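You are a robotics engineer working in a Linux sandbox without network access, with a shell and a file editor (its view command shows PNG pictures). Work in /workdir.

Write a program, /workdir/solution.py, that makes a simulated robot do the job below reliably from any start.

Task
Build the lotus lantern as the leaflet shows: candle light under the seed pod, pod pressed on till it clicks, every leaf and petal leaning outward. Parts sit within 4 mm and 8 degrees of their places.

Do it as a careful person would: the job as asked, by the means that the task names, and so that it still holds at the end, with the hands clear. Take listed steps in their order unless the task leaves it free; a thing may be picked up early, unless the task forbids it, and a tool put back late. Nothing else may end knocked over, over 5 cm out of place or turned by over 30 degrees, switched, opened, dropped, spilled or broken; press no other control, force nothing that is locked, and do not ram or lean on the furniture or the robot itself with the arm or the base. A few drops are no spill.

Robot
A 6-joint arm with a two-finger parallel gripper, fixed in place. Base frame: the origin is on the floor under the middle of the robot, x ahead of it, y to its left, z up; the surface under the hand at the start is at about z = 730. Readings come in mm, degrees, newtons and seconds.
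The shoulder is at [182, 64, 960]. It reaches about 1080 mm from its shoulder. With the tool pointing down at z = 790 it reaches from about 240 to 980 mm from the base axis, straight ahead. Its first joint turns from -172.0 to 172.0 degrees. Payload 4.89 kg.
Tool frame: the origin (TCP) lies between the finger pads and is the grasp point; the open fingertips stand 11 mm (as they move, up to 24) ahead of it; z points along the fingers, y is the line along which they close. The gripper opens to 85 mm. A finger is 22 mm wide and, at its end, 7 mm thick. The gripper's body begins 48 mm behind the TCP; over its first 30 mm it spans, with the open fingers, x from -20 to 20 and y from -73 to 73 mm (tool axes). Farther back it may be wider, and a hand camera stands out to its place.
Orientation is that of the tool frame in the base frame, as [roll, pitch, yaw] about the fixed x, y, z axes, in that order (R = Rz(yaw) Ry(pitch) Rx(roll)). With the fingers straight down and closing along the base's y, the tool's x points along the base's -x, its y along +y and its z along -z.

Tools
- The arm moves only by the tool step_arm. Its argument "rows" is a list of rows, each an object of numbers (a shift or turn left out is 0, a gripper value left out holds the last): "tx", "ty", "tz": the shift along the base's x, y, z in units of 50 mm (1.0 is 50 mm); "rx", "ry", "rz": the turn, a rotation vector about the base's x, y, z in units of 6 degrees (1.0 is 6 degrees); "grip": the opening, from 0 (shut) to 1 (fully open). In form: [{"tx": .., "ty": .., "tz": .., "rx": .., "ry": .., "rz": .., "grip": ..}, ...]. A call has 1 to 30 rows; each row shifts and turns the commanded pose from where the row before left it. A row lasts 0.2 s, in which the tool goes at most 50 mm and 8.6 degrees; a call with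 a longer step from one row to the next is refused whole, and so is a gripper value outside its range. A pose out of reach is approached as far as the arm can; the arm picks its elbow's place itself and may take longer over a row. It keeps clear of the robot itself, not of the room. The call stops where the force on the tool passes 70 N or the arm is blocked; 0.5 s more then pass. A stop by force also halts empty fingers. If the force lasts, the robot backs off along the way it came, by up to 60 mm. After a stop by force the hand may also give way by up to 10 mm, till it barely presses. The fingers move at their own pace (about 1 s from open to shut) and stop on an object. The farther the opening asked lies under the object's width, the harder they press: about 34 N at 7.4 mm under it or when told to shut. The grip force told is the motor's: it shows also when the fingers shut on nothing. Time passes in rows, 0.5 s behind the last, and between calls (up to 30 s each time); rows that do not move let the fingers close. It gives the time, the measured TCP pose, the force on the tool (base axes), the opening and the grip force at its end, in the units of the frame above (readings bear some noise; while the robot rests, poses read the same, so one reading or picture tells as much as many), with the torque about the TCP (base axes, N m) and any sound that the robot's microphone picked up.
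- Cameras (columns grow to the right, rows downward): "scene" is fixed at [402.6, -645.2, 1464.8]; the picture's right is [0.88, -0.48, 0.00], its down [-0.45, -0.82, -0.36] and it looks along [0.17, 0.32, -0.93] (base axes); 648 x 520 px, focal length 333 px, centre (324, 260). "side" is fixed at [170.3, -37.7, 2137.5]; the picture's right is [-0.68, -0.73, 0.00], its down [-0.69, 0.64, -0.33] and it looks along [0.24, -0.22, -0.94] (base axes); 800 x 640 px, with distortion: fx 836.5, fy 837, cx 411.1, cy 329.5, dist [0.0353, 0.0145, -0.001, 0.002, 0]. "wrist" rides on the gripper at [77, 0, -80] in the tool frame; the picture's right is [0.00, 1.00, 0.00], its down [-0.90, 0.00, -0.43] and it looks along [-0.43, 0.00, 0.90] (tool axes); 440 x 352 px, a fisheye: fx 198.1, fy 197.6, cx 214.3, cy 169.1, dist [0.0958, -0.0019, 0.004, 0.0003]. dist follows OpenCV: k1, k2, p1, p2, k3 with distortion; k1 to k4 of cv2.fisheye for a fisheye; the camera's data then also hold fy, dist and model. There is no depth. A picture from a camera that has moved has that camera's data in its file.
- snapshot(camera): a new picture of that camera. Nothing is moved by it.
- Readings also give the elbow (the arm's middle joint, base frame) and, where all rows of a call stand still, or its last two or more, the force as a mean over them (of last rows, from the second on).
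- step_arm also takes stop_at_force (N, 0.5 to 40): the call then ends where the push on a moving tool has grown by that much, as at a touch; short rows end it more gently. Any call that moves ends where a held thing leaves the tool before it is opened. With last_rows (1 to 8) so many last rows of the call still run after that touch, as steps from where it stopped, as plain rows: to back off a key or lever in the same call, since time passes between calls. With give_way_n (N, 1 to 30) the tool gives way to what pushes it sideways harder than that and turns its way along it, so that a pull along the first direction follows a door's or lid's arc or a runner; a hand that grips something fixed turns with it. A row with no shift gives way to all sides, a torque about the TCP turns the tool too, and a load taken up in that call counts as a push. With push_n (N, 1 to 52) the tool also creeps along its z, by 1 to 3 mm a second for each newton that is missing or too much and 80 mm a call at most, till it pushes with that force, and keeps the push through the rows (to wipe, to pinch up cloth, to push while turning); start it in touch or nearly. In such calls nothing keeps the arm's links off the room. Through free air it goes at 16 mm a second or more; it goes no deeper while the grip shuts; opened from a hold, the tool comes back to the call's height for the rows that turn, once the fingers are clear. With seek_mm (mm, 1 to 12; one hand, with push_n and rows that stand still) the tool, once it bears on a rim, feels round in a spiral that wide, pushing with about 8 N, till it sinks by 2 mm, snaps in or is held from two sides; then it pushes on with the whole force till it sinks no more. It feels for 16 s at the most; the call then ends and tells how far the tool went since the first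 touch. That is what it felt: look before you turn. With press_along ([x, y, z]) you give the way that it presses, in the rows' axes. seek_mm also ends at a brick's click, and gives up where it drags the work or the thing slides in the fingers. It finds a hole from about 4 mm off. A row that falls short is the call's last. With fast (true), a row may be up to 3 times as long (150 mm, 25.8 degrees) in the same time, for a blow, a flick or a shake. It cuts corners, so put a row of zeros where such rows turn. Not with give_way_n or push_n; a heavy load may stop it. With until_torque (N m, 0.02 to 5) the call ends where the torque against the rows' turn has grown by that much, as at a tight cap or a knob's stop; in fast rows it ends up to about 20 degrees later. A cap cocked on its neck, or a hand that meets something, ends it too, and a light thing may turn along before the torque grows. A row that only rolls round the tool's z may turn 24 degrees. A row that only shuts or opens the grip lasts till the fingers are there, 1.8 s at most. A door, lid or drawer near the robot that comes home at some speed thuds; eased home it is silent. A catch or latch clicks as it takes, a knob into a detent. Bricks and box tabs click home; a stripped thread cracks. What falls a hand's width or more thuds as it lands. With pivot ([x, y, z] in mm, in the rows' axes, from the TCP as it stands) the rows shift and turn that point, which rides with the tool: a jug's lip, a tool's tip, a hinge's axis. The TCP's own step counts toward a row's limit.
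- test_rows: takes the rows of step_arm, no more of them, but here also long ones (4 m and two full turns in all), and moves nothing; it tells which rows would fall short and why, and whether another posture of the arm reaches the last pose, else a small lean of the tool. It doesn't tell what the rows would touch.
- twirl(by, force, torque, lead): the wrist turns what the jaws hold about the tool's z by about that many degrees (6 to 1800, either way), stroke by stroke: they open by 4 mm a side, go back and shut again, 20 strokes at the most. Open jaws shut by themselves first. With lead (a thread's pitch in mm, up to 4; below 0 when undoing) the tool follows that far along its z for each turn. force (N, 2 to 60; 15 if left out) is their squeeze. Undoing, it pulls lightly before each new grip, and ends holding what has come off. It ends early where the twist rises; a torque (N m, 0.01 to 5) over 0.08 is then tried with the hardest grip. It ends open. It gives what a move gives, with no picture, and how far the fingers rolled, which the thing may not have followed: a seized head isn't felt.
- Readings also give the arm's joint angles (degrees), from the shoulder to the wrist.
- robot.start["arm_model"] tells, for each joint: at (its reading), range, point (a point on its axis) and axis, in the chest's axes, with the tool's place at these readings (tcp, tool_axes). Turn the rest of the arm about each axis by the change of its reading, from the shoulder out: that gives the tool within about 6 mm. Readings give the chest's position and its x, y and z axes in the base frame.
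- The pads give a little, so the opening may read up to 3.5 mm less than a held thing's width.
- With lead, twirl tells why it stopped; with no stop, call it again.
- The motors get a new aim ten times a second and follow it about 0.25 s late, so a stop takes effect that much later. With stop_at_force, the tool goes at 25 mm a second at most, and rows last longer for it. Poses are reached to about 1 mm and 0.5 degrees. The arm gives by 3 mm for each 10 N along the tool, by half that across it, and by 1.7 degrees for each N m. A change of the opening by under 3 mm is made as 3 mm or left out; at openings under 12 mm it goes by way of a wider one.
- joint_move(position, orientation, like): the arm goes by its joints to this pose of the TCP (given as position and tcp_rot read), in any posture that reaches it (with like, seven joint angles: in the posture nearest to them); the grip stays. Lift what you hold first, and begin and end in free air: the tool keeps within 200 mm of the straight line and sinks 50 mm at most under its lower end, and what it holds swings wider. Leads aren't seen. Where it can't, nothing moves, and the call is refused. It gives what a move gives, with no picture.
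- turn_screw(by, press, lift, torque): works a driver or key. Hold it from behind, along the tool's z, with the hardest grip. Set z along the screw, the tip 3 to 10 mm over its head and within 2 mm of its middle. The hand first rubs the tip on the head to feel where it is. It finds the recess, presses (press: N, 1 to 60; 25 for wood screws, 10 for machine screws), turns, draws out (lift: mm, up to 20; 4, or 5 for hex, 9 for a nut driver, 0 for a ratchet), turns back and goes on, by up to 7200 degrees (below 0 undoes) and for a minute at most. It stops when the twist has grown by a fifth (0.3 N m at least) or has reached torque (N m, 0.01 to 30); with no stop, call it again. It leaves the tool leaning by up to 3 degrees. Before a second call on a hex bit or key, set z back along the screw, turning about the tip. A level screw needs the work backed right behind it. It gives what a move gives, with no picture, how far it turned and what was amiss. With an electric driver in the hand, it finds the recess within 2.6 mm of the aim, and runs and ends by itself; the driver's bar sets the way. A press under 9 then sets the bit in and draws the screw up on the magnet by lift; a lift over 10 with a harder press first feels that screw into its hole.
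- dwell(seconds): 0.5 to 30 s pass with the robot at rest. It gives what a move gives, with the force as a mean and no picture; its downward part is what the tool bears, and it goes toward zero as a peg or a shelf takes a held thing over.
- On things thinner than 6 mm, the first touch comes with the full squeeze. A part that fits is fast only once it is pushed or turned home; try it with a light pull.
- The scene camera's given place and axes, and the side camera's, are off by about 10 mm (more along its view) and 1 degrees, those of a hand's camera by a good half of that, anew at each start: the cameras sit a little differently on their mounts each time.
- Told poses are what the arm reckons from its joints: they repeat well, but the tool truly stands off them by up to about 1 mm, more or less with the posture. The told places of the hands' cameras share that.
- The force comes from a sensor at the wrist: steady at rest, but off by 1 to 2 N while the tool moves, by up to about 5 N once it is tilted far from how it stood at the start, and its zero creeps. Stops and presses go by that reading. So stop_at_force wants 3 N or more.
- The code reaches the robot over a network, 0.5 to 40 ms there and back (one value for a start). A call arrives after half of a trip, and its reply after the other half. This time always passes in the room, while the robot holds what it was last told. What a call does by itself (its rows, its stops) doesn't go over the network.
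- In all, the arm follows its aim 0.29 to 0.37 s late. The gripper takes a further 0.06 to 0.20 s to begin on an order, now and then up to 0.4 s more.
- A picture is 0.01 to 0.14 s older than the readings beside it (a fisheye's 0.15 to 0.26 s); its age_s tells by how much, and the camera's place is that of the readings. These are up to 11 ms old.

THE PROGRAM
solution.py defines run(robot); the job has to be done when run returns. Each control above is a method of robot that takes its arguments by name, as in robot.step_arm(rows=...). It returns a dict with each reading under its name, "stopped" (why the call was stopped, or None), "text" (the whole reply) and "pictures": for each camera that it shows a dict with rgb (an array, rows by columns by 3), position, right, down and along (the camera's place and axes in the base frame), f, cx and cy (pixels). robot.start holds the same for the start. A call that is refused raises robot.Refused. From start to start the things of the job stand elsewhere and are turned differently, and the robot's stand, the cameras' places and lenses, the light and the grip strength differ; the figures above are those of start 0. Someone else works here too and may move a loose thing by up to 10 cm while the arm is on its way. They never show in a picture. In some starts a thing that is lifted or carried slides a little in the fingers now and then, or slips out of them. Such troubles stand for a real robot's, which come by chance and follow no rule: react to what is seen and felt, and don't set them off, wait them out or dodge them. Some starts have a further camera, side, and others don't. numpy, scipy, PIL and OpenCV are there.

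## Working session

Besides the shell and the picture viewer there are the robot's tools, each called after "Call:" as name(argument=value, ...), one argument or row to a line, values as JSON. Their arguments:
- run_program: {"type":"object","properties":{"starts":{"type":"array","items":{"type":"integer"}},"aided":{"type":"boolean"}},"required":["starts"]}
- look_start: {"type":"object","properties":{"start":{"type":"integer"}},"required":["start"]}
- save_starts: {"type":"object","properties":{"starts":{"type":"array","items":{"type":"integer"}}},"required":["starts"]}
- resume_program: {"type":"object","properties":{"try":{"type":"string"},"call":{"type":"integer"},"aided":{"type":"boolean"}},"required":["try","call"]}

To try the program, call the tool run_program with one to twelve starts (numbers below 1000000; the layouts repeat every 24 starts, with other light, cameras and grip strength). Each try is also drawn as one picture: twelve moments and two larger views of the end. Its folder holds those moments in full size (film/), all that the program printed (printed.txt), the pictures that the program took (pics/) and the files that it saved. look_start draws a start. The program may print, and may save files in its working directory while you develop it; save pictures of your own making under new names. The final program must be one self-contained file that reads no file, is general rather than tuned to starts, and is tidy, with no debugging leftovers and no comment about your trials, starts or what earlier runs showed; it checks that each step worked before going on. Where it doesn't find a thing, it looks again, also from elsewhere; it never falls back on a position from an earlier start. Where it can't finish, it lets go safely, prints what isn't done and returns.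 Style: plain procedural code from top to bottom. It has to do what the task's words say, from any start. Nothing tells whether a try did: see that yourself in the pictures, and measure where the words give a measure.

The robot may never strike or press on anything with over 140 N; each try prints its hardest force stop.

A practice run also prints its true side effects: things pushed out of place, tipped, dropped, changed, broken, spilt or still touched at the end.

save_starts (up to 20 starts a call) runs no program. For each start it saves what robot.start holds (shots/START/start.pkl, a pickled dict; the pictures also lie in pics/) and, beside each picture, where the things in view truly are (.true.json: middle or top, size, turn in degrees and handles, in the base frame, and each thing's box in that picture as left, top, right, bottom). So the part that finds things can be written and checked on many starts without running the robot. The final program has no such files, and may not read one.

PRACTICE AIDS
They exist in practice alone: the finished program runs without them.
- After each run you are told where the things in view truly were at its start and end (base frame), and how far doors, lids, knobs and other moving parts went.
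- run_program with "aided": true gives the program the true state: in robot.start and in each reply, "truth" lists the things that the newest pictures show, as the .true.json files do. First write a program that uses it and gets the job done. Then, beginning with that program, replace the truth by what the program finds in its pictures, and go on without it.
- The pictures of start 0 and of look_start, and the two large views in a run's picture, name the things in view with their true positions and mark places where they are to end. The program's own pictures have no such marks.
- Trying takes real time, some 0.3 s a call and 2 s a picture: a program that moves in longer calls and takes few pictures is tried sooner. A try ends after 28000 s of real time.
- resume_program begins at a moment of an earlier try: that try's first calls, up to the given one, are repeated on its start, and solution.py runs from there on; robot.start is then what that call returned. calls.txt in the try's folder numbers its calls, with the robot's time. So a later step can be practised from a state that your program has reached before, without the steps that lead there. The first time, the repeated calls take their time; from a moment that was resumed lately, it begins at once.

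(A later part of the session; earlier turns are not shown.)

View /workdir/v/a.png

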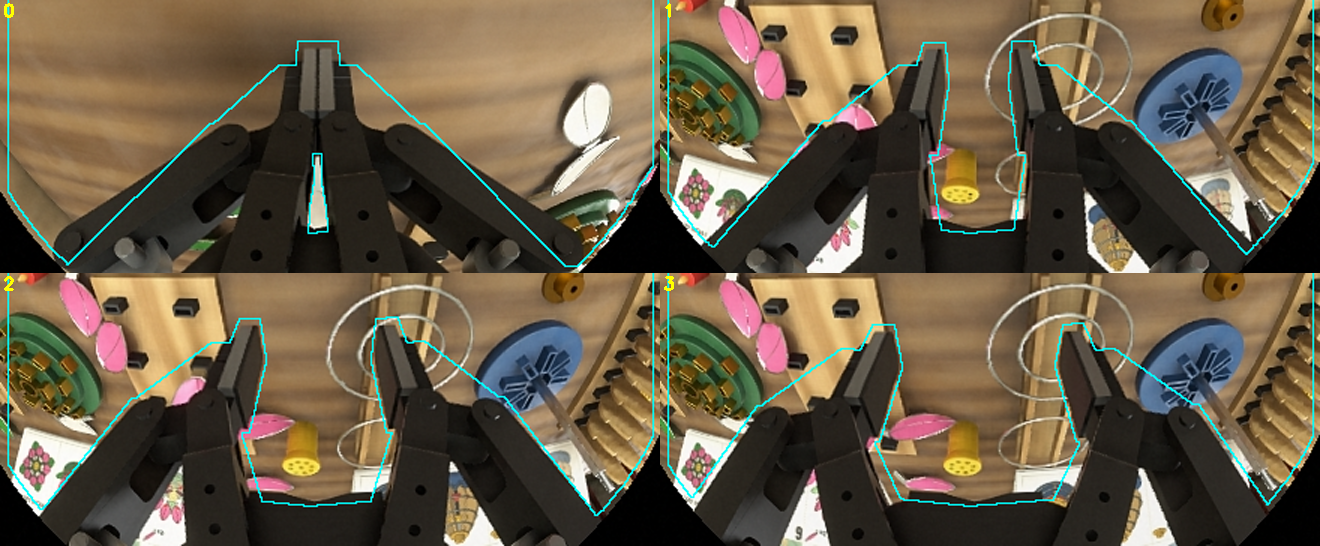

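```bash
cd /workdir && ls -la . src dev runs && cat src/a_geometry.py src/b_arm.py
```

```text
.:
total 52
drwxr-xr-x  9 agent agent  4096 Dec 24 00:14 .
drwxr-xr-x 22 root  root   4096 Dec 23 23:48 ..
drwxr-xr-x  2 agent agent  4096 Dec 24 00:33 dev
drwxr-xr-x  2 agent agent  4096 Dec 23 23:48 pics
drwxr-xr-x 38 agent agent  4096 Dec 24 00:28 runs
drwxr-xr-x 26 agent agent  4096 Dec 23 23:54 shots
-rw-r--r--  1 agent agent 11720 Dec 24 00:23 solution.py
drwxr-xr-x  2 agent agent  4096 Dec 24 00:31 src
drwxr-xr-x  3 agent agent  4096 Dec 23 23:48 start0
drwxr-xr-x  2 agent agent  4096 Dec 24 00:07 v

dev:
total 268
drwxr-xr-x 2 agent agent   4096 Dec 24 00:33 .
drwxr-xr-x 9 agent agent   4096 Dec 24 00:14 ..
-rw-r--r-- 1 agent agent   3367 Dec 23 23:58 base.py
-rw-r--r-- 1 agent agent   7898 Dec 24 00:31 cal.pkl
-rw-r--r-- 1 agent agent   1426 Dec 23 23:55 e1.py
-rw-r--r-- 1 agent agent   1789 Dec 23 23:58 e2.py
-rw-r--r-- 1 agent agent   5704 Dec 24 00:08 e3.py
-rw-r--r-- 1 agent agent   6001 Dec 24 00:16 e4.py
-rw-r--r-- 1 agent agent   2388 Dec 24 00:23 e5.py
-rw-r--r-- 1 agent agent   2485 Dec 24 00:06 fitlib.py
-rw-r--r-- 1 agent agent   1833 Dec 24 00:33 lab.py
-rw-r--r-- 1 agent agent 155008 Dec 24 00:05 mask85.npy
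-rw-r--r-- 1 agent agent   1003 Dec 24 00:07 models0.pkl
-rw-r--r-- 1 agent agent    845 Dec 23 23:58 sheet.py
-rw-r--r-- 1 agent agent    707 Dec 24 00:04 t1.py
-rw-r--r-- 1 agent agent   1236 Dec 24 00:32 t10.py
-rw-r--r-- 1 agent agent   1537 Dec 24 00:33 t11.py
-rw-r--r-- 1 agent agent   3728 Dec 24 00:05 t2.py
-rw-r--r-- 1 agent agent    309 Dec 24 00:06 t3.py
-rw-r--r-- 1 agent agent   5939 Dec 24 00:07 t4.py
-rw-r--r-- 1 agent agent   1095 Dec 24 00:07 t5.py
-rw-r--r-- 1 agent agent   1912 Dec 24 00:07 t6.py
-rw-r--r-- 1 agent agent   1292 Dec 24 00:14 t7.py
-rw-r--r-- 1 agent agent   1870 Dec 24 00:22 t8.py
-rw-r--r-- 1 agent agent    671 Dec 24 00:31 t9.py
-rw-r--r-- 1 agent agent    884 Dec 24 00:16 xcommon.py

runs:
total 152
drwxr-xr-x 38 agent agent 4096 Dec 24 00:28 .
drwxr-xr-x  9 agent agent 4096 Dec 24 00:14 ..
drwxr-xr-x  4 agent agent 4096 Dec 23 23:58 003_start0
drwxr-xr-x  4 agent agent 4096 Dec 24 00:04 004_start0
drwxr-xr-x  4 agent agent 4096 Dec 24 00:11 005_start0
drwxr-xr-x  4 agent agent 4096 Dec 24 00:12 005_start24
drwxr-xr-x  4 agent agent 4096 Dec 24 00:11 005_start48
drwxr-xr-x  4 agent agent 4096 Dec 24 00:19 006_start120
drwxr-xr-x  4 agent agent 4096 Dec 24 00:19 006_start144
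drwxr-xr-x  4 agent agent 4096 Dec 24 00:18 006_start168
drwxr-xr-x  4 agent agent 4096 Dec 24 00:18 006_start192
drwxr-xr-x  4 agent agent 4096 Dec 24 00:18 006_start216
drwxr-xr-x  4 agent agent 4096 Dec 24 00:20 006_start72
drwxr-xr-x  4 agent agent 4096 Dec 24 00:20 006_start96
drwxr-xr-x  4 agent agent 4096 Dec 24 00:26 007_start0
drwxr-xr-x  4 agent agent 4096 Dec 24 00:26 007_start1
drwxr-xr-x  4 agent agent 4096 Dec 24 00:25 007_start10
drwxr-xr-x  4 agent agent 4096 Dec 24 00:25 007_start11
drwxr-xr-x  4 agent agent 4096 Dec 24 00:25 007_start2
drwxr-xr-x  4 agent agent 4096 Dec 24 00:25 007_start3
drwxr-xr-x  4 agent agent 4096 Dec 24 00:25 007_start4
drwxr-xr-x  4 agent agent 4096 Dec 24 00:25 007_start5
drwxr-xr-x  4 agent agent 4096 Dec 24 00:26 007_start6
drwxr-xr-x  4 agent agent 4096 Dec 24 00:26 007_start7
drwxr-xr-x  4 agent agent 4096 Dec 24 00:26 007_start8
drwxr-xr-x  4 agent agent 4096 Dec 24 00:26 007_start9
drwxr-xr-x  4 agent agent 4096 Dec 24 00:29 008_start12
drwxr-xr-x  4 agent agent 4096 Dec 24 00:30 008_start13
drwxr-xr-x  4 agent agent 4096 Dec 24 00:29 008_start14
drwxr-xr-x  4 agent agent 4096 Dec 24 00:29 008_start15
drwxr-xr-x  4 agent agent 4096 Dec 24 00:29 008_start16
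drwxr-xr-x  4 agent agent 4096 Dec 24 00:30 008_start17
drwxr-xr-x  4 agent agent 4096 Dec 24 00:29 008_start18
drwxr-xr-x  4 agent agent 4096 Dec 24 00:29 008_start19
drwxr-xr-x  4 agent agent 4096 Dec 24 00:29 008_start20
drwxr-xr-x  4 agent agent 4096 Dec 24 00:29 008_start21
drwxr-xr-x  4 agent agent 4096 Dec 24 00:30 008_start22
drwxr-xr-x  4 agent agent 4096 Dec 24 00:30 008_start23

src:
total 36
drwxr-xr-x 2 agent agent 4096 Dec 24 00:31 .
drwxr-xr-x 9 agent agent 4096 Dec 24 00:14 ..
-rw-r--r-- 1 agent agent 3729 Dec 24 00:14 a_geometry.py
-rw-r--r-- 1 agent agent 4719 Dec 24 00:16 b_arm.py
-rw-r--r-- 1 agent agent 7483 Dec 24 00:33 c_shapes.py
-rw-r--r-- 1 agent agent 7966 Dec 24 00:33 d_vision.py
"""Builds the lotus lantern: candle light, seed pod, four leaves, eight pink and six white petals.

Lengths are mm, angles degrees, forces N. A pose is a 4 x 4 matrix in the robot's base frame.
"""
import cv2
import numpy as np
from scipy.interpolate import CubicSpline
from scipy.optimize import least_squares
from scipy.spatial import cKDTree
from scipy.spatial.transform import Rotation

UP = np.array([0.0, 0.0, 1.0])


# ---------------------------------------------------------------- poses

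def shift(x=0.0, y=0.0, z=0.0):
    pose = np.eye(4)
    pose[:3, 3] = x, y, z
    return pose


def turn(x=0.0, y=0.0, z=0.0):
    """The turn about a rotation vector."""
    pose = np.eye(4)
    pose[:3, :3] = cv2.Rodrigues(np.radians([float(x), float(y), float(z)]))[0]
    return pose


def inverse(pose):
    return np.linalg.inv(pose)


def apply(pose, points):
    return np.asarray(points, float) @ pose[:3, :3].T + pose[:3, 3]


def unit(vectors):
    return vectors / (np.linalg.norm(vectors, axis=-1, keepdims=True) + 1e-12)


def heading(vector):
    return np.degrees(np.arctan2(vector[1], vector[0]))


def turn_between(a, b):
    return Rotation.from_matrix(b[:3, :3] @ a[:3, :3].T).as_rotvec(degrees=True)


def about(point, motion):
    """The motion, with its turn made about a point."""
    return shift(*point) @ motion @ shift(*-np.asarray(point, float))


def gap(a, b, points):
    """How far apart two poses put the same points, at the most."""
    return np.linalg.norm(apply(a, points) - apply(b, points), axis=-1).max()


def circle(radius, z, count):
    angle = np.arange(count) * 2 * np.pi / count
    return np.c_[radius * np.cos(angle), radius * np.sin(angle), np.full(count, float(z))]


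def grid(*axes):
    return np.stack(np.meshgrid(*axes, indexing="ij"), -1).reshape(-1, len(axes)).astype(float)


# ---------------------------------------------------------------- cameras

def make_view(picture):
    """A picture with its camera's pose; the camera's x is right, y down and z along the view."""
    pose = shift(*picture["position"])
    pose[:3, :3] = Rotation.from_matrix(np.c_[picture["right"], picture["down"], picture["along"]]).as_matrix()
    return {"rgb": np.asarray(picture["rgb"]), "pose": pose, "dist": picture.get("dist"),
            "fisheye": picture.get("model") == "fisheye",
            "focal": np.array([picture["f"], picture.get("fy", picture["f"])]),
            "centre": np.array([picture["cx"], picture["cy"]])}


def project(view, points, pose=None):
    """Pixels (column, row) of points in the base frame."""
    pose = view["pose"] if pose is None else pose
    seen = (points - pose[:3, 3]) @ pose[:3, :3]
    flat, depth, k = seen[..., :2], seen[..., 2], view["dist"]
    if view["fisheye"]:
        radius = np.hypot(flat[..., 0], flat[..., 1]) + 1e-9
        angle = np.arctan2(radius, depth)
        a2 = angle * angle
        scale = angle * (1 + a2 * (k[0] + a2 * (k[1] + a2 * (k[2] + a2 * k[3])))) / radius
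    else:
        scale = 1 / np.maximum(depth, 1.0)
        if k is not None:
            r2 = np.minimum((flat ** 2).sum(-1) * scale ** 2, 2.0)
            scale = scale * (1 + r2 * (k[0] + r2 * (k[1] + r2 * k[4])))
    return flat * scale[..., None] * view["focal"] + view["centre"]


def sample(image, pixels):
    """The image's values at pixels, zero outside it."""
    flat = np.clip(pixels.reshape(-1, 2), -9, 9999).astype(np.float32)
    count = len(flat)
    padded = np.zeros((-(-count // 512) * 512 or 512, 2), np.float32)
    padded[:count] = flat
    values = cv2.remap(image, padded.reshape(-1, 512, 2), None, cv2.INTER_LINEAR)
    return values.reshape((-1,) + image.shape[2:])[:count].reshape(pixels.shape[:-1] + image.shape[2:])


# ---------------------------------------------------------------- arm

AXIS = np.array([60.0, 0.0, 960.0])  # where the axes of the first two joints meet
UPPER_ARM, FOREARM, SIDESTEP, WRIST, HAND = 425.0, 392.2, 134.0, 100.0, 242.0
JOINT_LOW = np.array([-165.0, -60.0, 12.0, -60.0, 20.0, -170.0])
JOINT_HIGH = np.array([165.0, 105.0, 150.0, 195.0, 160.0, 170.0])


def posture(tools):
    """For tool poses: the joint angles, their least room to the limits, and the bends of the arm."""
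    along, centre = tools[..., :3, 2], tools[..., :3, 3] - HAND * tools[..., :3, 2] - AXIS
    spread = np.hypot(centre[..., 0], centre[..., 1])
    q1 = np.arctan2(centre[..., 1], centre[..., 0]) - np.arcsin(SIDESTEP / np.maximum(spread, SIDESTEP))
    out = np.stack([np.cos(q1), np.sin(q1), 0 * q1], -1)
    side = np.cross(UP, out)
    link = unit(np.cross(along, side))
    wrist = centre - WRIST * link
    far, high = (wrist * out).sum(-1), wrist[..., 2]
    q3 = np.arccos(np.clip((far ** 2 + high ** 2 - UPPER_ARM ** 2 - FOREARM ** 2) / (2 * UPPER_ARM * FOREARM), -1, 1))
    q2 = np.arctan2(far, high) - np.arctan2(FOREARM * np.sin(q3), UPPER_ARM + FOREARM * np.cos(q3))
    q4 = q2 + q3 + np.arctan2(link[..., 2], (link * out).sum(-1))
    q5 = np.arccos(np.clip((along * side).sum(-1), -1, 1))
    q6 = np.arctan2((link * tools[..., :3, 1]).sum(-1), -(link * tools[..., :3, 0]).sum(-1))
    angles = np.degrees(np.stack([q1, q2, q3, q4, q5, q6], -1))
    room = np.minimum(np.minimum(angles - JOINT_LOW, JOINT_HIGH - angles).min(-1), (spread - 230) / 5)
    elbow = UPPER_ARM * (out * np.sin(q2)[..., None] + UP * np.cos(q2)[..., None])
    return angles, room, np.stack([elbow, wrist - SIDESTEP * side, wrist, centre], -2) + AXIS


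def hand_pose(position, facing, tilt=0.0):
    """Fingers down with the camera toward the heading `facing`; a tilt lifts the camera's side."""
    return shift(*position) @ turn(z=facing) @ turn(y=-tilt) @ turn(x=180)


def take_reading(job, reply):
    tool = shift(*reply["position"])
    tool[:3, :3] = Rotation.from_euler("xyz", reply["tcp_rot"], degrees=True).as_matrix()
    job.update(tool=tool, width=reply["gripper_width"], text=reply["text"],
               force=np.array(reply.get("mean force", reply["contact_force"]), float))


def send(job, poses, opening=None, rest=0, **options):
    """Moves through the poses, a row each. Tells whether all rows were carried out."""
    poses = list(poses)
    poses += [poses[-1] if poses else job["aim"]] * rest
    for first in range(0, len(poses), 30):
        rows = []
        for pose in poses[first:first + 30]:
            step = np.r_[(pose[:3, 3] - job["aim"][:3, 3]) / 50, turn_between(job["aim"], pose) / 6]
            rows.append(dict(zip(("tx", "ty", "tz", "rx", "ry", "rz"), np.round(step, 6).tolist())))
            job["aim"] = pose
        if opening is not None:
            rows[0]["grip"] = float(np.clip(opening / 85, 0, 1))
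        reply = job["robot"].step_arm(rows=rows, **options)
        take_reading(job, reply)
        if reply["stopped"] or gap(job["aim"], job["tool"], circle(50, 0, 3)) > 25:
            job["aim"] = job["tool"]
            return False
    return True


def line(start, goal, step=30.0, swing=7.5):
    """Poses along the straight way to the goal."""
    way, twist = goal[:3, 3] - start[:3, 3], turn_between(start, goal)
    count = int(max(1, np.ceil(np.linalg.norm(way) / step), np.ceil(np.linalg.norm(twist) / swing)))
    return [shift(*way * k / count) @ about(start[:3, 3], turn(*twist * k / count)) @ start
            for k in range(1, count + 1)]


def sweep(start, goal, step=45.0):
    """Like line, but the hand spins the way round that the wrist's last joint allows."""
    ends = []
    for pose in (start, goal):
        axis = np.cross(-UP, pose[:3, 2])
        lean = unit(axis) * np.degrees(np.arctan2(np.linalg.norm(axis), -pose[2, 2]))
        facing = heading((turn(*-lean) @ pose)[:3, 0])
        angles = posture(pose)[0]
        facing += 360 * np.round((angles[0] + 180 - angles[5] - facing) / 360)
        ends.append(np.r_[pose[:3, 3], lean, facing])
    change = ends[1] - ends[0]
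    count = int(max(1, np.ceil(np.linalg.norm(change[:3]) / step), np.ceil(np.linalg.norm(change[3:]) / 8.2)))
    while True:
        poses = [shift(*v[:3]) @ turn(*v[3:6]) @ hand_pose((0, 0, 0), v[6]) for v in np.linspace(*ends, count + 1)]
        if max(np.linalg.norm(turn_between(a, b)) for a, b in zip(poses, poses[1:])) < 8.5:
            return poses[1:]
        count += 1


def move(job, goal, step=30.0, **options):
    return send(job, line(job["aim"], goal, step), **options)


def set_grip(job, opening):
    return send(job, [], opening=opening, rest=1)
```

```bash
cd /workdir && cat src/c_shapes.py src/d_vision.py
```

```text
# ---------------------------------------------------------------- shapes

TABLE = 730.0
SOCKET_DEPTH = 14.0
# The base's rings of sockets: count, radius, heading of the first, height of their mouths.
RINGS = {"green": (4, 78.0, 22.5, 30.0), "pink": (8, 56.0, 0.0, 42.0), "white": (6, 34.0, 30.0, 54.0)}
TAB = (2.5, 7.0, 26.0)  # half its thickness, half its width, its length
WIRE = 0.8  # the radius of the wire round a blade
LEAFLET_HALF_WIDTH, LEAFLET_LENGTH, LEAFLET_LEAN = 211.0, 305.0, 30.0
TIERS = ((89.0, 16.0), (68.0, 28.0), (46.0, 40.0))


def finger_tip(width):
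    """How far the fingertips stand ahead of the TCP."""
    return np.sqrt(56.8 ** 2 - (width / 2 - 5.4) ** 2) - 32.0


def hand_pieces(width):
    """One half of the hand as convex pieces: half their breadth along the tool's x, and their y-z outline."""
    y, z = width / 2, finger_tip(width)
    return [(11.0, np.array([(y, z), (y + 7.5, z), (y + 7.5, z - 38), (y, z - 38)])),
            (12.5, np.array([(y + 7, z - 18), (y + 14, z - 18), (y + 31, z - 48), (y + 2, z - 48)])),
            (19.5, np.array([(y + 3, z - 40), (y + 13, z - 42), (24, -82), (5, -76)])),
            (13.5, np.array([(y + 2, z - 48), (y + 31, z - 48), (62 + y / 4, -90), (10, -90)])),
            (38.0, np.array([(0, -63), (22, -63), (42, -90), (42, -160), (0, -160)]))]


def corners(piece):
    half, outline = piece
    return np.vstack([np.c_[np.full(len(outline), x), outline] for x in (-half, half)])


def block(low, high, pitch):
    """Points on the faces of a box."""
    points = grid(*[np.linspace(a, b, int(np.ceil((b - a) / pitch)) + 1) for a, b in zip(low, high)])
    return points[(np.isclose(points, low) | np.isclose(points, high)).any(1)]


def drum(radius, low, high, pitch):
    """Points on the side and the top of an upright cylinder."""
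    rings = [(radius, z) for z in np.linspace(low, high, int((high - low) / pitch) + 2)]
    rings += [(r, high) for r in np.arange(radius - pitch, 0, -pitch)]
    return np.vstack([circle(r, z, int(2 * np.pi * r / pitch) + 2) for r, z in rings])


def petal_shape(root, lean, length, half_widths, rim_bow, rib_bow, rest_tilt):
    """A petal in its own frame: the origin at the tab's end, z up the tab, and leaning toward x."""
    blade = shift(root[0], 0, root[1]) @ turn(y=lean)
    half_width = CubicSpline([0, .04, .12, .25, .42, .6, .78, .92, 1], half_widths + [0.3])

    def on_blade(along, across):
        along, across = np.broadcast_arrays(along, across)
        rim = 4 * along * (1 - along) * np.polyval(rim_bow, 2 * along - 1)
        rib = 4 * along * (1 - along) * np.polyval(rib_bow[:3], 2 * along - 1) + rib_bow[3]
        return apply(blade, np.stack([rib + (rim - rib) * across ** 2, across * half_width(along), along * length], -1))

    def curve(along, across):
        points = on_blade(along, across)
        return points, unit(on_blade(along + 0.001, across) - points)

    fine = np.linspace(0, 1, 201)
    widest = fine[half_width(fine).argmax()]
    centre = on_blade(widest, 1.0) * (1, 0, 1)
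    steps = np.linspace(0.17, 0.985, 24) ** 1.5
    rim, tangents = curve(np.r_[steps, steps[::-1]], np.repeat([1.0, -1.0], 24))
    sheet = np.vstack([on_blade(along, np.linspace(-1, 1, int(half_width(along) / 1.6) + 2))
                       for along in np.linspace(0, 1, int(length / 2.8))])
    tab = block((-TAB[0], -TAB[1], 0), TAB, 3.6)
    return {"centre": centre, "width": 2 * (half_width(widest) + WIRE), "blade": blade, "rest_tilt": rest_tilt,
            "rim": (rim, tangents, unit(rim - centre)), "rib": curve(np.linspace(0.12, 0.9, 12), 0.0),
            "skin": on_blade(*grid(np.linspace(0.15, 0.82, 6), [-0.7, -0.3, 0.3, 0.7]).T),
            "cloud": np.vstack([sheet, tab]), "hulls": [np.vstack([rim, sheet[::7], sheet[-1]]), tab]}


def round_shape(rings, grip_height, extra):
    """An upright round part, from the radii and heights of its edges."""
    radius, height = rings[-1]
    hull = np.vstack([circle(r, z, 36) for r, z in rings])
    cloud = np.vstack([drum(r, low, high, 3.5) for (r, low), (_, high) in zip(rings, rings[1:])] + [extra])
    return {"centre": grip_height * UP, "width": 2 * radius, "height": height, "hulls": [hull], "cloud": cloud,
            "skin": np.vstack([circle(0.6 * radius, share * height, 8) for share in (0.15, 0.5, 0.85)])}


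def rack_shape(half_width, first, pitch, count, rows):
    sockets = grid(first + pitch * np.arange(count), rows, [0])
    cloud = [block((-142, -half_width, 0), (142, half_width, 12), 4.0)]
    cloud += [socket + block((-5.7, -10.3, 12), (5.7, 10.3, 26), 3.6) for socket in sockets]
    return {"sockets": sockets, "half": np.array([142, half_width, 0]), "cloud": np.vstack(cloud)}


def seat(kind, number):
    """The place of a part in the lantern, in the frame of the lantern's base."""
    if kind not in RINGS:
        return shift(z=TIERS[-1][1])
    count, radius, first, top = RINGS[kind]
    return turn(z=first + 360 * number / count) @ shift(radius, 0, top - SOCKET_DEPTH)


def socket_edges():
    """Points on the edges of the base's golden rims, the way along them and the way out of the gold."""
    points, outward = [], []
    for kind, ring in RINGS.items():
        for number in range(ring[0]):
            mouth = seat(kind, number) @ shift(z=SOCKET_DEPTH)
            for x, y, sign in ((5.7, 10.25, 1), (2.85, 7.3, -1), (-5.7, -10.25, -1), (-2.85, -7.3, 1)):
                points.append(apply(mouth, [(x, -.6 * y, 0), (x, 0, 0), (x, .6 * y, 0), (-.3 * x, y, 0), (.3 * x, y, 0)]))
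                outward.append(sign * mouth[:3, [0, 0, 0, 1, 1]].T)
    for radius, sign in ((15.5, 1), (11.4, -1)):
        points.append(circle(radius, 50, 24))
        outward.append(circle(sign, 0, 24))
    return np.vstack(points), np.cross(UP, np.vstack(outward)), np.vstack(outward)


def base_cloud():
    tiers = [drum(radius, top - 14, top, 3.6) for radius, top in TIERS] + [drum(15.5, 40, 50, 3.6)]
    socket = block((-5.7, -10.3, 0), (5.7, 10.3, SOCKET_DEPTH), 3.6)
    return np.vstack(tiers + [apply(seat(kind, k), socket) for kind in RINGS for k in range(RINGS[kind][0])])


def leaflet_cloud():
    """A leaflet stands like a tent; its frame lies in the middle of its front edge, with x to the back."""
    front = apply(turn(y=LEAFLET_LEAN), block((0, -LEAFLET_HALF_WIDTH, 0), (0, LEAFLET_HALF_WIDTH, LEAFLET_LENGTH), 7.0))
    return np.vstack([front, front * (-1, 1, 1) + (2 * front[:, 0].max(), 0, 0)])


SOCKET_EDGES = socket_edges()
SHAPES = {
    "green": petal_shape((-0.35, 27.0), 64.05, 65.2, [5.07, 9.8, 15.93, 22.86, 27.8, 27.16, 20.28, 10.08],
                         [-0.02, -0.45, -1.82], [-0.69, -0.71, 2.37, 1.15], 43.0),
    "pink": petal_shape((1.39, 26.3), 39.07, 85.35, [4.93, 11.6, 18.53, 24.59, 27.42, 25.14, 17.94, 8.69],
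                        [-0.41, 0.37, 3.76], [-1.84, -1.47, 7.75, 2.41], 58.0),
    "white": petal_shape((0.58, 26.0), 19.27, 75.86, [4.91, 8.86, 13.86, 18.16, 20.35, 18.67, 13.52, 6.87],
                         [-0.5, 0.34, 4.87], [-0.14, -0.36, 8.01, 1.39], 72.0),
    "candle": round_shape([(11, 0), (11, 26)], 19.0, drum(3, 26, 42, 3.5)),
    "pod": round_shape([(19, 0), (22, 48), (22, 56)], 52.0, circle(10, 0, 12)),
    "base": {"cloud": base_cloud()},
    "leaflet": {"cloud": leaflet_cloud()},
    "pink rack": rack_shape(70, -115, 72.0, 4, [-40, 40]),
    "white rack": rack_shape(28, -122, 49.3, 6, [0]),
    "green rack": rack_shape(30, -116, 70.0, 4, [0]),
}


# ---------------------------------------------------------------- pictures

def tones(rgb):
    """Logarithmic magenta-to-green, blue-to-red and brightness: light and colour casts only shift them."""
    mix = np.array([[1, -2, 1], [-1, 0, 1], [0, 1, 0]], np.float32)
    return np.log(rgb.astype(np.float32) + 10) @ mix.T


def ramp(values, low, high):
    return np.clip((values - low) / (high - low), 0, 1)


def mount(job, view):
    """Places a wrist picture by the tool's pose, and marks the pixels that the hand leaves clear."""
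    view["pose"] = view["tool"] @ job["eye"]
    lit = cv2.blur(view["rgb"].max(2), (5, 5)) > 6
    clear = cv2.erode(lit.astype(np.uint8), np.ones((9, 9)), borderValue=0)
    for piece in hand_pieces(view["width"]):
        for side in (1, -1):
            pixels = project(view, corners(piece) * (1, side, 1), job["eye"])
            cv2.fillConvexPoly(clear, cv2.convexHull(np.round(pixels).astype(np.int32)), 0)
    view["clear"] = cv2.erode(clear, np.ones((3, 3)))
    return view


def cross_lines(view, points, tangents, outward):
    """For points of an outline: their pixels, the way out across it, and its pixels per mm along x, y and z."""
    pixels = project(view, points + np.vstack([np.zeros(3), np.eye(3) * 0.1])[:, None])
    slopes = np.moveaxis(pixels[1:] - pixels[0], 0, -1) * 10
    along = unit(np.einsum("nij,nj->ni", slopes, tangents))
    normals = along[:, ::-1] * (1, -1)
    rates = np.einsum("ni,nij->nj", normals, slopes)
    sign = np.sign((rates * outward).sum(1))[:, None]
    return pixels[0], normals * sign, rates * sign


def profiles(view, pixels, normals, offsets):
    """The colours at offsets along each normal."""
    spots = (pixels[:, None] + normals[:, None] * offsets[..., None]).astype(np.float32)
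    return cv2.remap(view["rgb"], spots, None, cv2.INTER_CUBIC).astype(np.float32)


def peaks(scores, offsets):
    """Where each row of scores is highest, between the steps, and how high."""
    best = np.clip(scores.argmax(1), 1, len(offsets) - 2)
    before, top, after = (scores[np.arange(len(best)), best + k] for k in (-1, 0, 1))
    between = np.clip(0.5 * (after - before) / np.maximum(2 * top - before - after, 1e-6), -1, 1)
    return offsets[best] + between * (offsets[1] - offsets[0]), top * (top >= np.maximum(before, after))


def motion_rows(points, rates, centre):
    """How a small shift and a turn about the centre move outline points across the outline."""
    return np.c_[rates, np.radians(np.cross(points - centre, rates))]


def solve(rows, misses, weights, noise, held_rows, held_misses):
    """The step that best makes up for the misses; those far beyond the noise count for little."""
    step = np.zeros(rows.shape[1])
    for _ in range(4):
        trust = weights / (1 + ((misses - rows @ step) / noise) ** 2)
        step = np.linalg.solve((rows.T * trust) @ rows + held_rows.T @ held_rows,
                               (rows.T * trust) @ misses + held_rows.T @ held_misses)
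    return step


def nudge(pose, centre, step):
    return shift(*step[:3]) @ about(centre, turn(*step[3:6])) @ pose


# ---------------------------------------------------------------- the base

def top_view(view, image, middle, half, pitch):
    """The image laid on the level square about a point, and the places of its cells."""
    steps = np.arange(-half, half + 0.1, pitch)
    cells = (middle + grid(steps, steps, [0])).reshape(len(steps), len(steps), 3)
    return sample(image, project(view, cells)), cells


def spot_base(views, middle, half, count):
    """Likely places of the base: green discs of its size with plain bench around them."""
    radius = np.hypot(*np.mgrid[-30:31, -30:31]) * 4
    disc, band = radius < 86, (radius > 96) & (radius < 120)
    total = 0
    for view in views:
        rgb, cells = top_view(view, view["rgb"], np.r_[middle[:2], TABLE + 18], half, 4.0)
        tone, lit = tones(rgb), rgb.sum(2) > 45
        tone -= np.median(tone[lit & (np.linalg.norm(cells - middle, axis=2) < 600)], axis=0)
        green = lit & (tone[..., 1] - tone[..., 0] > 0.6) & (tone[..., 0] < -0.2)
        score = cv2.filter2D(green.astype(np.float32), -1, disc / disc.sum() - band / band.sum(), borderType=0)
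        total = total + score * (2 if view["fisheye"] else 1)
    places = []
    for _ in range(count):
        places.append(cells[np.unravel_index(total.argmax(), total.shape)] - 18 * UP)
        total[np.linalg.norm(cells - places[-1], axis=2) < 150] = -9
    return places


def goldness(rgb):
    return rgb[..., 0].astype(np.float32) - 0.5 * rgb[..., 2].astype(np.float32)


def guess_base(view, place, reach):
    """The pose near a place that lays the most socket rims on gold."""
    points, _, outward = SOCKET_EDGES
    gold = np.log(np.maximum(goldness(view["rgb"]), 0) + 25)
    gold = cv2.GaussianBlur(gold, (0, 0), 1.2) - cv2.GaussianBlur(gold, (0, 0), 5)
    pose = shift(*place)
    for span, pitch, angles in ((reach, 2.5, np.arange(0, 180, 3.0)), (2.1, 0.7, np.arange(-3, 3.1, 0.75))):
        steps = np.arange(-span, span + 0.1, pitch)
        offsets = grid(steps, steps, [0])
        scores = np.array([sample(gold, project(view, apply(pose @ turn(z=angle), (points - 1.4 * outward)[::3])
                                                + offsets[:, None])).mean(1) for angle in angles])
        angle, offset = np.unravel_index(scores.argmax(), scores.shape)
        pose = shift(*offsets[offset]) @ pose @ turn(z=angles[angle])
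    return pose


def rim_edges(view, base, reach):
    """The golden rims' edges in a picture: model points, their rates, how far off they are seen, and weights."""
    points, tangents, outward = SOCKET_EDGES
    points = apply(base, points)
    pixels, normals, rates = cross_lines(view, points, tangents @ base[:3, :3].T, outward @ base[:3, :3].T)
    offsets = np.arange(-reach - 0.5, reach + 0.6, 0.25)
    gold = goldness(profiles(view, pixels, normals, offsets))
    misses, strength = peaks(gold[:, :-4] - gold[:, 4:], offsets[2:-2])
    return points, rates, misses, ramp(strength, 6, 20) * sample(view["clear"], pixels)


def calibrate(job, views, place):
    """Fits the base's pose and the wrist camera's mounting to the pictures. Tells how well they agree."""
    guesses = [guess_base(mount(job, view), place, 25) for view in views]
    doubled = np.exp(2j * np.radians([heading(guess[:3, 0]) for guess in guesses]))
    usual = doubled[np.abs(doubled[:, None] - doubled).sum(1).argmin()]
    base = shift(*np.median([guess[:3, 3] for guess in guesses], axis=0)) @ turn(z=np.degrees(np.angle(usual)) / 2)
    held, moved = np.diag([.01, .01, 2, 30, 30, .01, .2, .2, .2, 1, 1, 1]), np.zeros(12)
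    for reach in (None, 2.5, 2.5, 1.5, 1.5, 1.5):
        rows, misses, weights = [], [], []
        for view, guess in zip(views, guesses):
            mount(job, view)
            if reach is None:
                guess = min((guess, guess @ turn(z=180)), key=lambda pose: gap(pose, base, circle(80, 0, 3)))
                seen, rates, miss, weight = rim_edges(view, guess, 2.5)
                points = apply(base, SOCKET_EDGES[0])
                miss, weight = miss + ((seen - points) * rates).sum(1), weight * (np.abs(seen - points).max() < 25)
            else:
                points, rates, miss, weight = rim_edges(view, base, reach)
            own = motion_rows(apply(inverse(view["pose"]), points), rates @ view["pose"][:3, :3], 0)
            rows.append(np.c_[motion_rows(points, rates, base[:3, 3]), -own])
            misses.append(miss)
            weights.append(weight)
        misses, weights = np.concatenate(misses), np.concatenate(weights)
        step = solve(np.vstack(rows), misses, weights, 0.3 * (reach or 10), held, -held @ moved)
        moved += step
        base = nudge(base, base[:3, 3], step)
        job["eye"] = job["eye"] @ shift(*step[6:9]) @ turn(*step[9:])
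    job["base"] = base
    return np.mean(weights * (np.abs(misses) < 0.6))
```

```bash
cd /workdir; cat dev/lab.py dev/xcommon.py dev/e5.py dev/sheet.py
```

```text
import sys,pickle,glob,time,os; sys.path.insert(0,'/workdir/dev')
os.environ['OPENBLAS_NUM_THREADS']='1'
from sheet import sheet
for f in sorted(glob.glob('/workdir/src/*.py')): exec(compile(open(f).read(),f,'exec'))
np.set_printoptions(precision=2,suppress=True,linewidth=170); cv2.setNumThreads(1)
def survey(n):
    d=glob.glob(f'/workdir/runs/00[78]_start{n}')[0]; L=pickle.load(open(d+'/log.pkl','rb')); s=pickle.load(open(d+'/start.pkl','rb'))
    job={}; s.setdefault('text',''); take_reading(job,s); job['eye']=inverse(job['tool'])@make_view(s['pictures']['wrist'])['pose']; V=[]
    for l in L[:-1]:
        take_reading(job,l['state']); v=make_view(l['pictures']['wrist']); v.update(tool=job['tool'],width=job['width'],tag=l['tag']); V.append(v)
    T={}
    for l in [s]+L:
        for t in l.get('truth') or []: T[(t['name'],)+tuple(t['centre'])]=t
    job['truth']=list(T.values()); job['start']=s
    return job,V
def overlay(v,sets,scale=3,crop=None,at=None):
    im=cv2.resize(v['rgb'],None,fx=scale,fy=scale,interpolation=cv2.INTER_CUBIC)
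    for X,col in sets:
        u=(project(v,X)+.5)*scale-.5
        for a in u:
            if abs(a).max()<1e4: cv2.circle(im,(int(round(a[0])),int(round(a[1]))),1,col,-1)
    if crop:
        c=u.mean(0) if at is None else project(v,np.array(at,float))*scale; im=cv2.getRectSubPix(im,crop,(float(int(c[0])),float(int(c[1]))))
    return im
def calibrated(n):
    job,V=survey(n); job['eye'],job['base']=pickle.load(open('/workdir/dev/cal.pkl','rb'))[n]
    for v in V: mount(job,v)
    return job,V
def true_parts(job):
    out=[]
    for t in job['truth']:
        k=t['name'].split()[0]; c=SHAPES[k]['cloud']; mid=(c.min(0)+c.max(0))/2
        out.append({'kind':k,'pose':shift(*t['centre'])@turn(z=t['yaw'])@turn(y=t['tilt'])@shift(*-mid),'t':t,'mid':mid})
    return out


import os, pickle, time
LOG=[]; OUT=open('out.txt','w') if 'runs' in os.getcwd() else None
def say(*a): print(*a,file=OUT,flush=True)
def st(job,tag=''):
    r=job['reply']; say(tag,r['time_s'],r['position'],r['tcp_rot'],'err',np.round(job['tool'][:3,3]-job['aim'][:3,3],1),job['force'],r['torque'],r['gripper_width'],r['grip_force'],(r['stopped'] or '')[:60],[l for l in r['text'].split('\n') if 'sound' in l or 'heard' in l or 'click' in l])
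_tr=take_reading
def take_reading(job,reply):
    reply.setdefault('text',''); _tr(job,reply); job['reply']={k:v for k,v in reply.items() if k!='pictures'}
def snap(job,tag='',cam='wrist'):
    r=job['robot'].snapshot(camera=cam); r['tag']=tag; r['state']=job['reply']; LOG.append(r)
def go(job,goal,**k): return send(job,sweep(job['aim'],goal),**k)
def rel(job,x=0,y=0,z=0,step=10,**k): return move(job,shift(x,y,z)@job['aim'],step,**k)
BASES=[[612, -332], [384, 560], [708, -412], [624, -372], [628, -304], [700, -284], [664, -288], [672, -328], [600, -392], [644, -340], [644, -316], [248, 572], [656, -324], [656, -276], [668, -272], [608, -284], [696, -264], [608, -272], [664, -328], [724, -324], [644, -376], [588, -448], [376, 556], [684, -328]]
def coarse(v,c):
    ax=np.arange(-200,201,4.); G=grid(ax+c[0],ax+c[1],[745]).reshape(len(ax),len(ax),3)
    im=sample(v['rgb'],project(v,G)).astype(np.float32)
    L=np.log(im+8); gr=L[...,1]-L[...,0]; gb=L[...,1]-L[...,2]; seen=(im.sum(2)>60)
    m=((gr>np.median(gr[seen])+.3)&(gb>np.median(gb[seen])-.3)&(im.sum(2)>30)).astype(np.float32)
    k=np.hypot(*np.mgrid[-30:31,-30:31])*4; K=(k<88)/(k<88).sum()-((k>92)&(k<115))/((k>92)&(k<115)).sum()
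    sc=cv2.filter2D(m,-1,K,borderType=0); return G[np.unravel_index(sc.argmax(),sc.shape)]
def vpose(job,point,dist,facing,off=12,lean=(0,0)):
    best=None
    for lx in (0,-10,10,-20,20,-30,30,40,-40):
        for ly in (0,-10,10,-20,20,-30,30,40,-40):
            T=shift(*point)@turn(lx+lean[0],ly+lean[1])@hand_pose((0,0,0),facing)@shift(-77+dist*np.sin(np.radians(off)),0,80-dist*np.cos(np.radians(off)))
            if posture(T)[1]>4 and (best is None or np.hypot(lx,ly)<best[0]): best=(np.hypot(lx,ly),T)
def run(robot):
    job={'robot':robot}; take_reading(job,robot.start); job['aim']=job['tool']; n=int(os.getcwd().split('start')[-1])%24
    pickle.dump(robot.start,open('start.pkl','wb'))
    c=np.array(BASES[n]+[730.]); yaw=90*(n in (1,11,22))
    def view(tag,*a,**k):
        T=vpose(job,*a,**k)
        if T is None: say('no view',tag); return
        ok=go(job,T,rest=2); st(job,tag); snap(job,tag)
    h=heading(c-AXIS)
    view('high',c,435,h+180); c=coarse(make_view(LOG[-1]['pictures']['wrist']),c); c[2]=730
    F=shift(*c)@turn(z=yaw)
    for s in (-1,1): view('high',c+apply(turn(z=h),[0,s*150,0]),435,h+180)
    for f,l in ((-120,(0,0)),(-40,(22,0)),(0,(0,-25)),(40,(-22,0)),(120,(0,0))):
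        view('base',c+[0,0,45],200,h+165+f,off=15,lean=apply(turn(z=yaw),l+(0,))[:2])
    for x,ys in ((-200,(-330,-110,110,330)),(-30,(360,180,-180,-360)),(130,(-330,-110,110,330))):
        for y in ys: view('survey',apply(F,[x,y,0]),300,yaw+180)
    go(job,hand_pose(apply(F,[-250,0,300]),yaw+180),rest=1); snap(job,'scene','scene')
    pickle.dump(LOG,open('log.pkl','wb'))
import sys,pickle,cv2,numpy as np
def sheet(ims,cols,name,scale=1,labels=None):
    out=[]
    for i,im in enumerate(ims):
        im=np.ascontiguousarray(cv2.resize(im,None,fx=scale,fy=scale,interpolation=cv2.INTER_CUBIC if scale>=1 else cv2.INTER_AREA)[...,::-1])
        if out and im.shape!=out[0].shape: im=cv2.resize(im,out[0].shape[1::-1])
        cv2.putText(im,str(labels[i] if labels else i),(3,16),0,.55,(0,255,255),2); out.append(im)
    while len(out)%cols: out.append(out[0]*0)
    cv2.imwrite(name,np.vstack([np.hstack(out[i:i+cols]) for i in range(0,len(out),cols)]))
if __name__=='__main__':
    L=pickle.load(open(sys.argv[1]+'/log.pkl','rb'))
    idx=eval(sys.argv[2])
    sheet([list(L[i]['pictures'].values())[0]['rgb'] for i in idx],int(sys.argv[3]),'v/a.png',float(sys.argv[4]),[f"{i} {L[i].get('tag','')}" for i in idx])
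```

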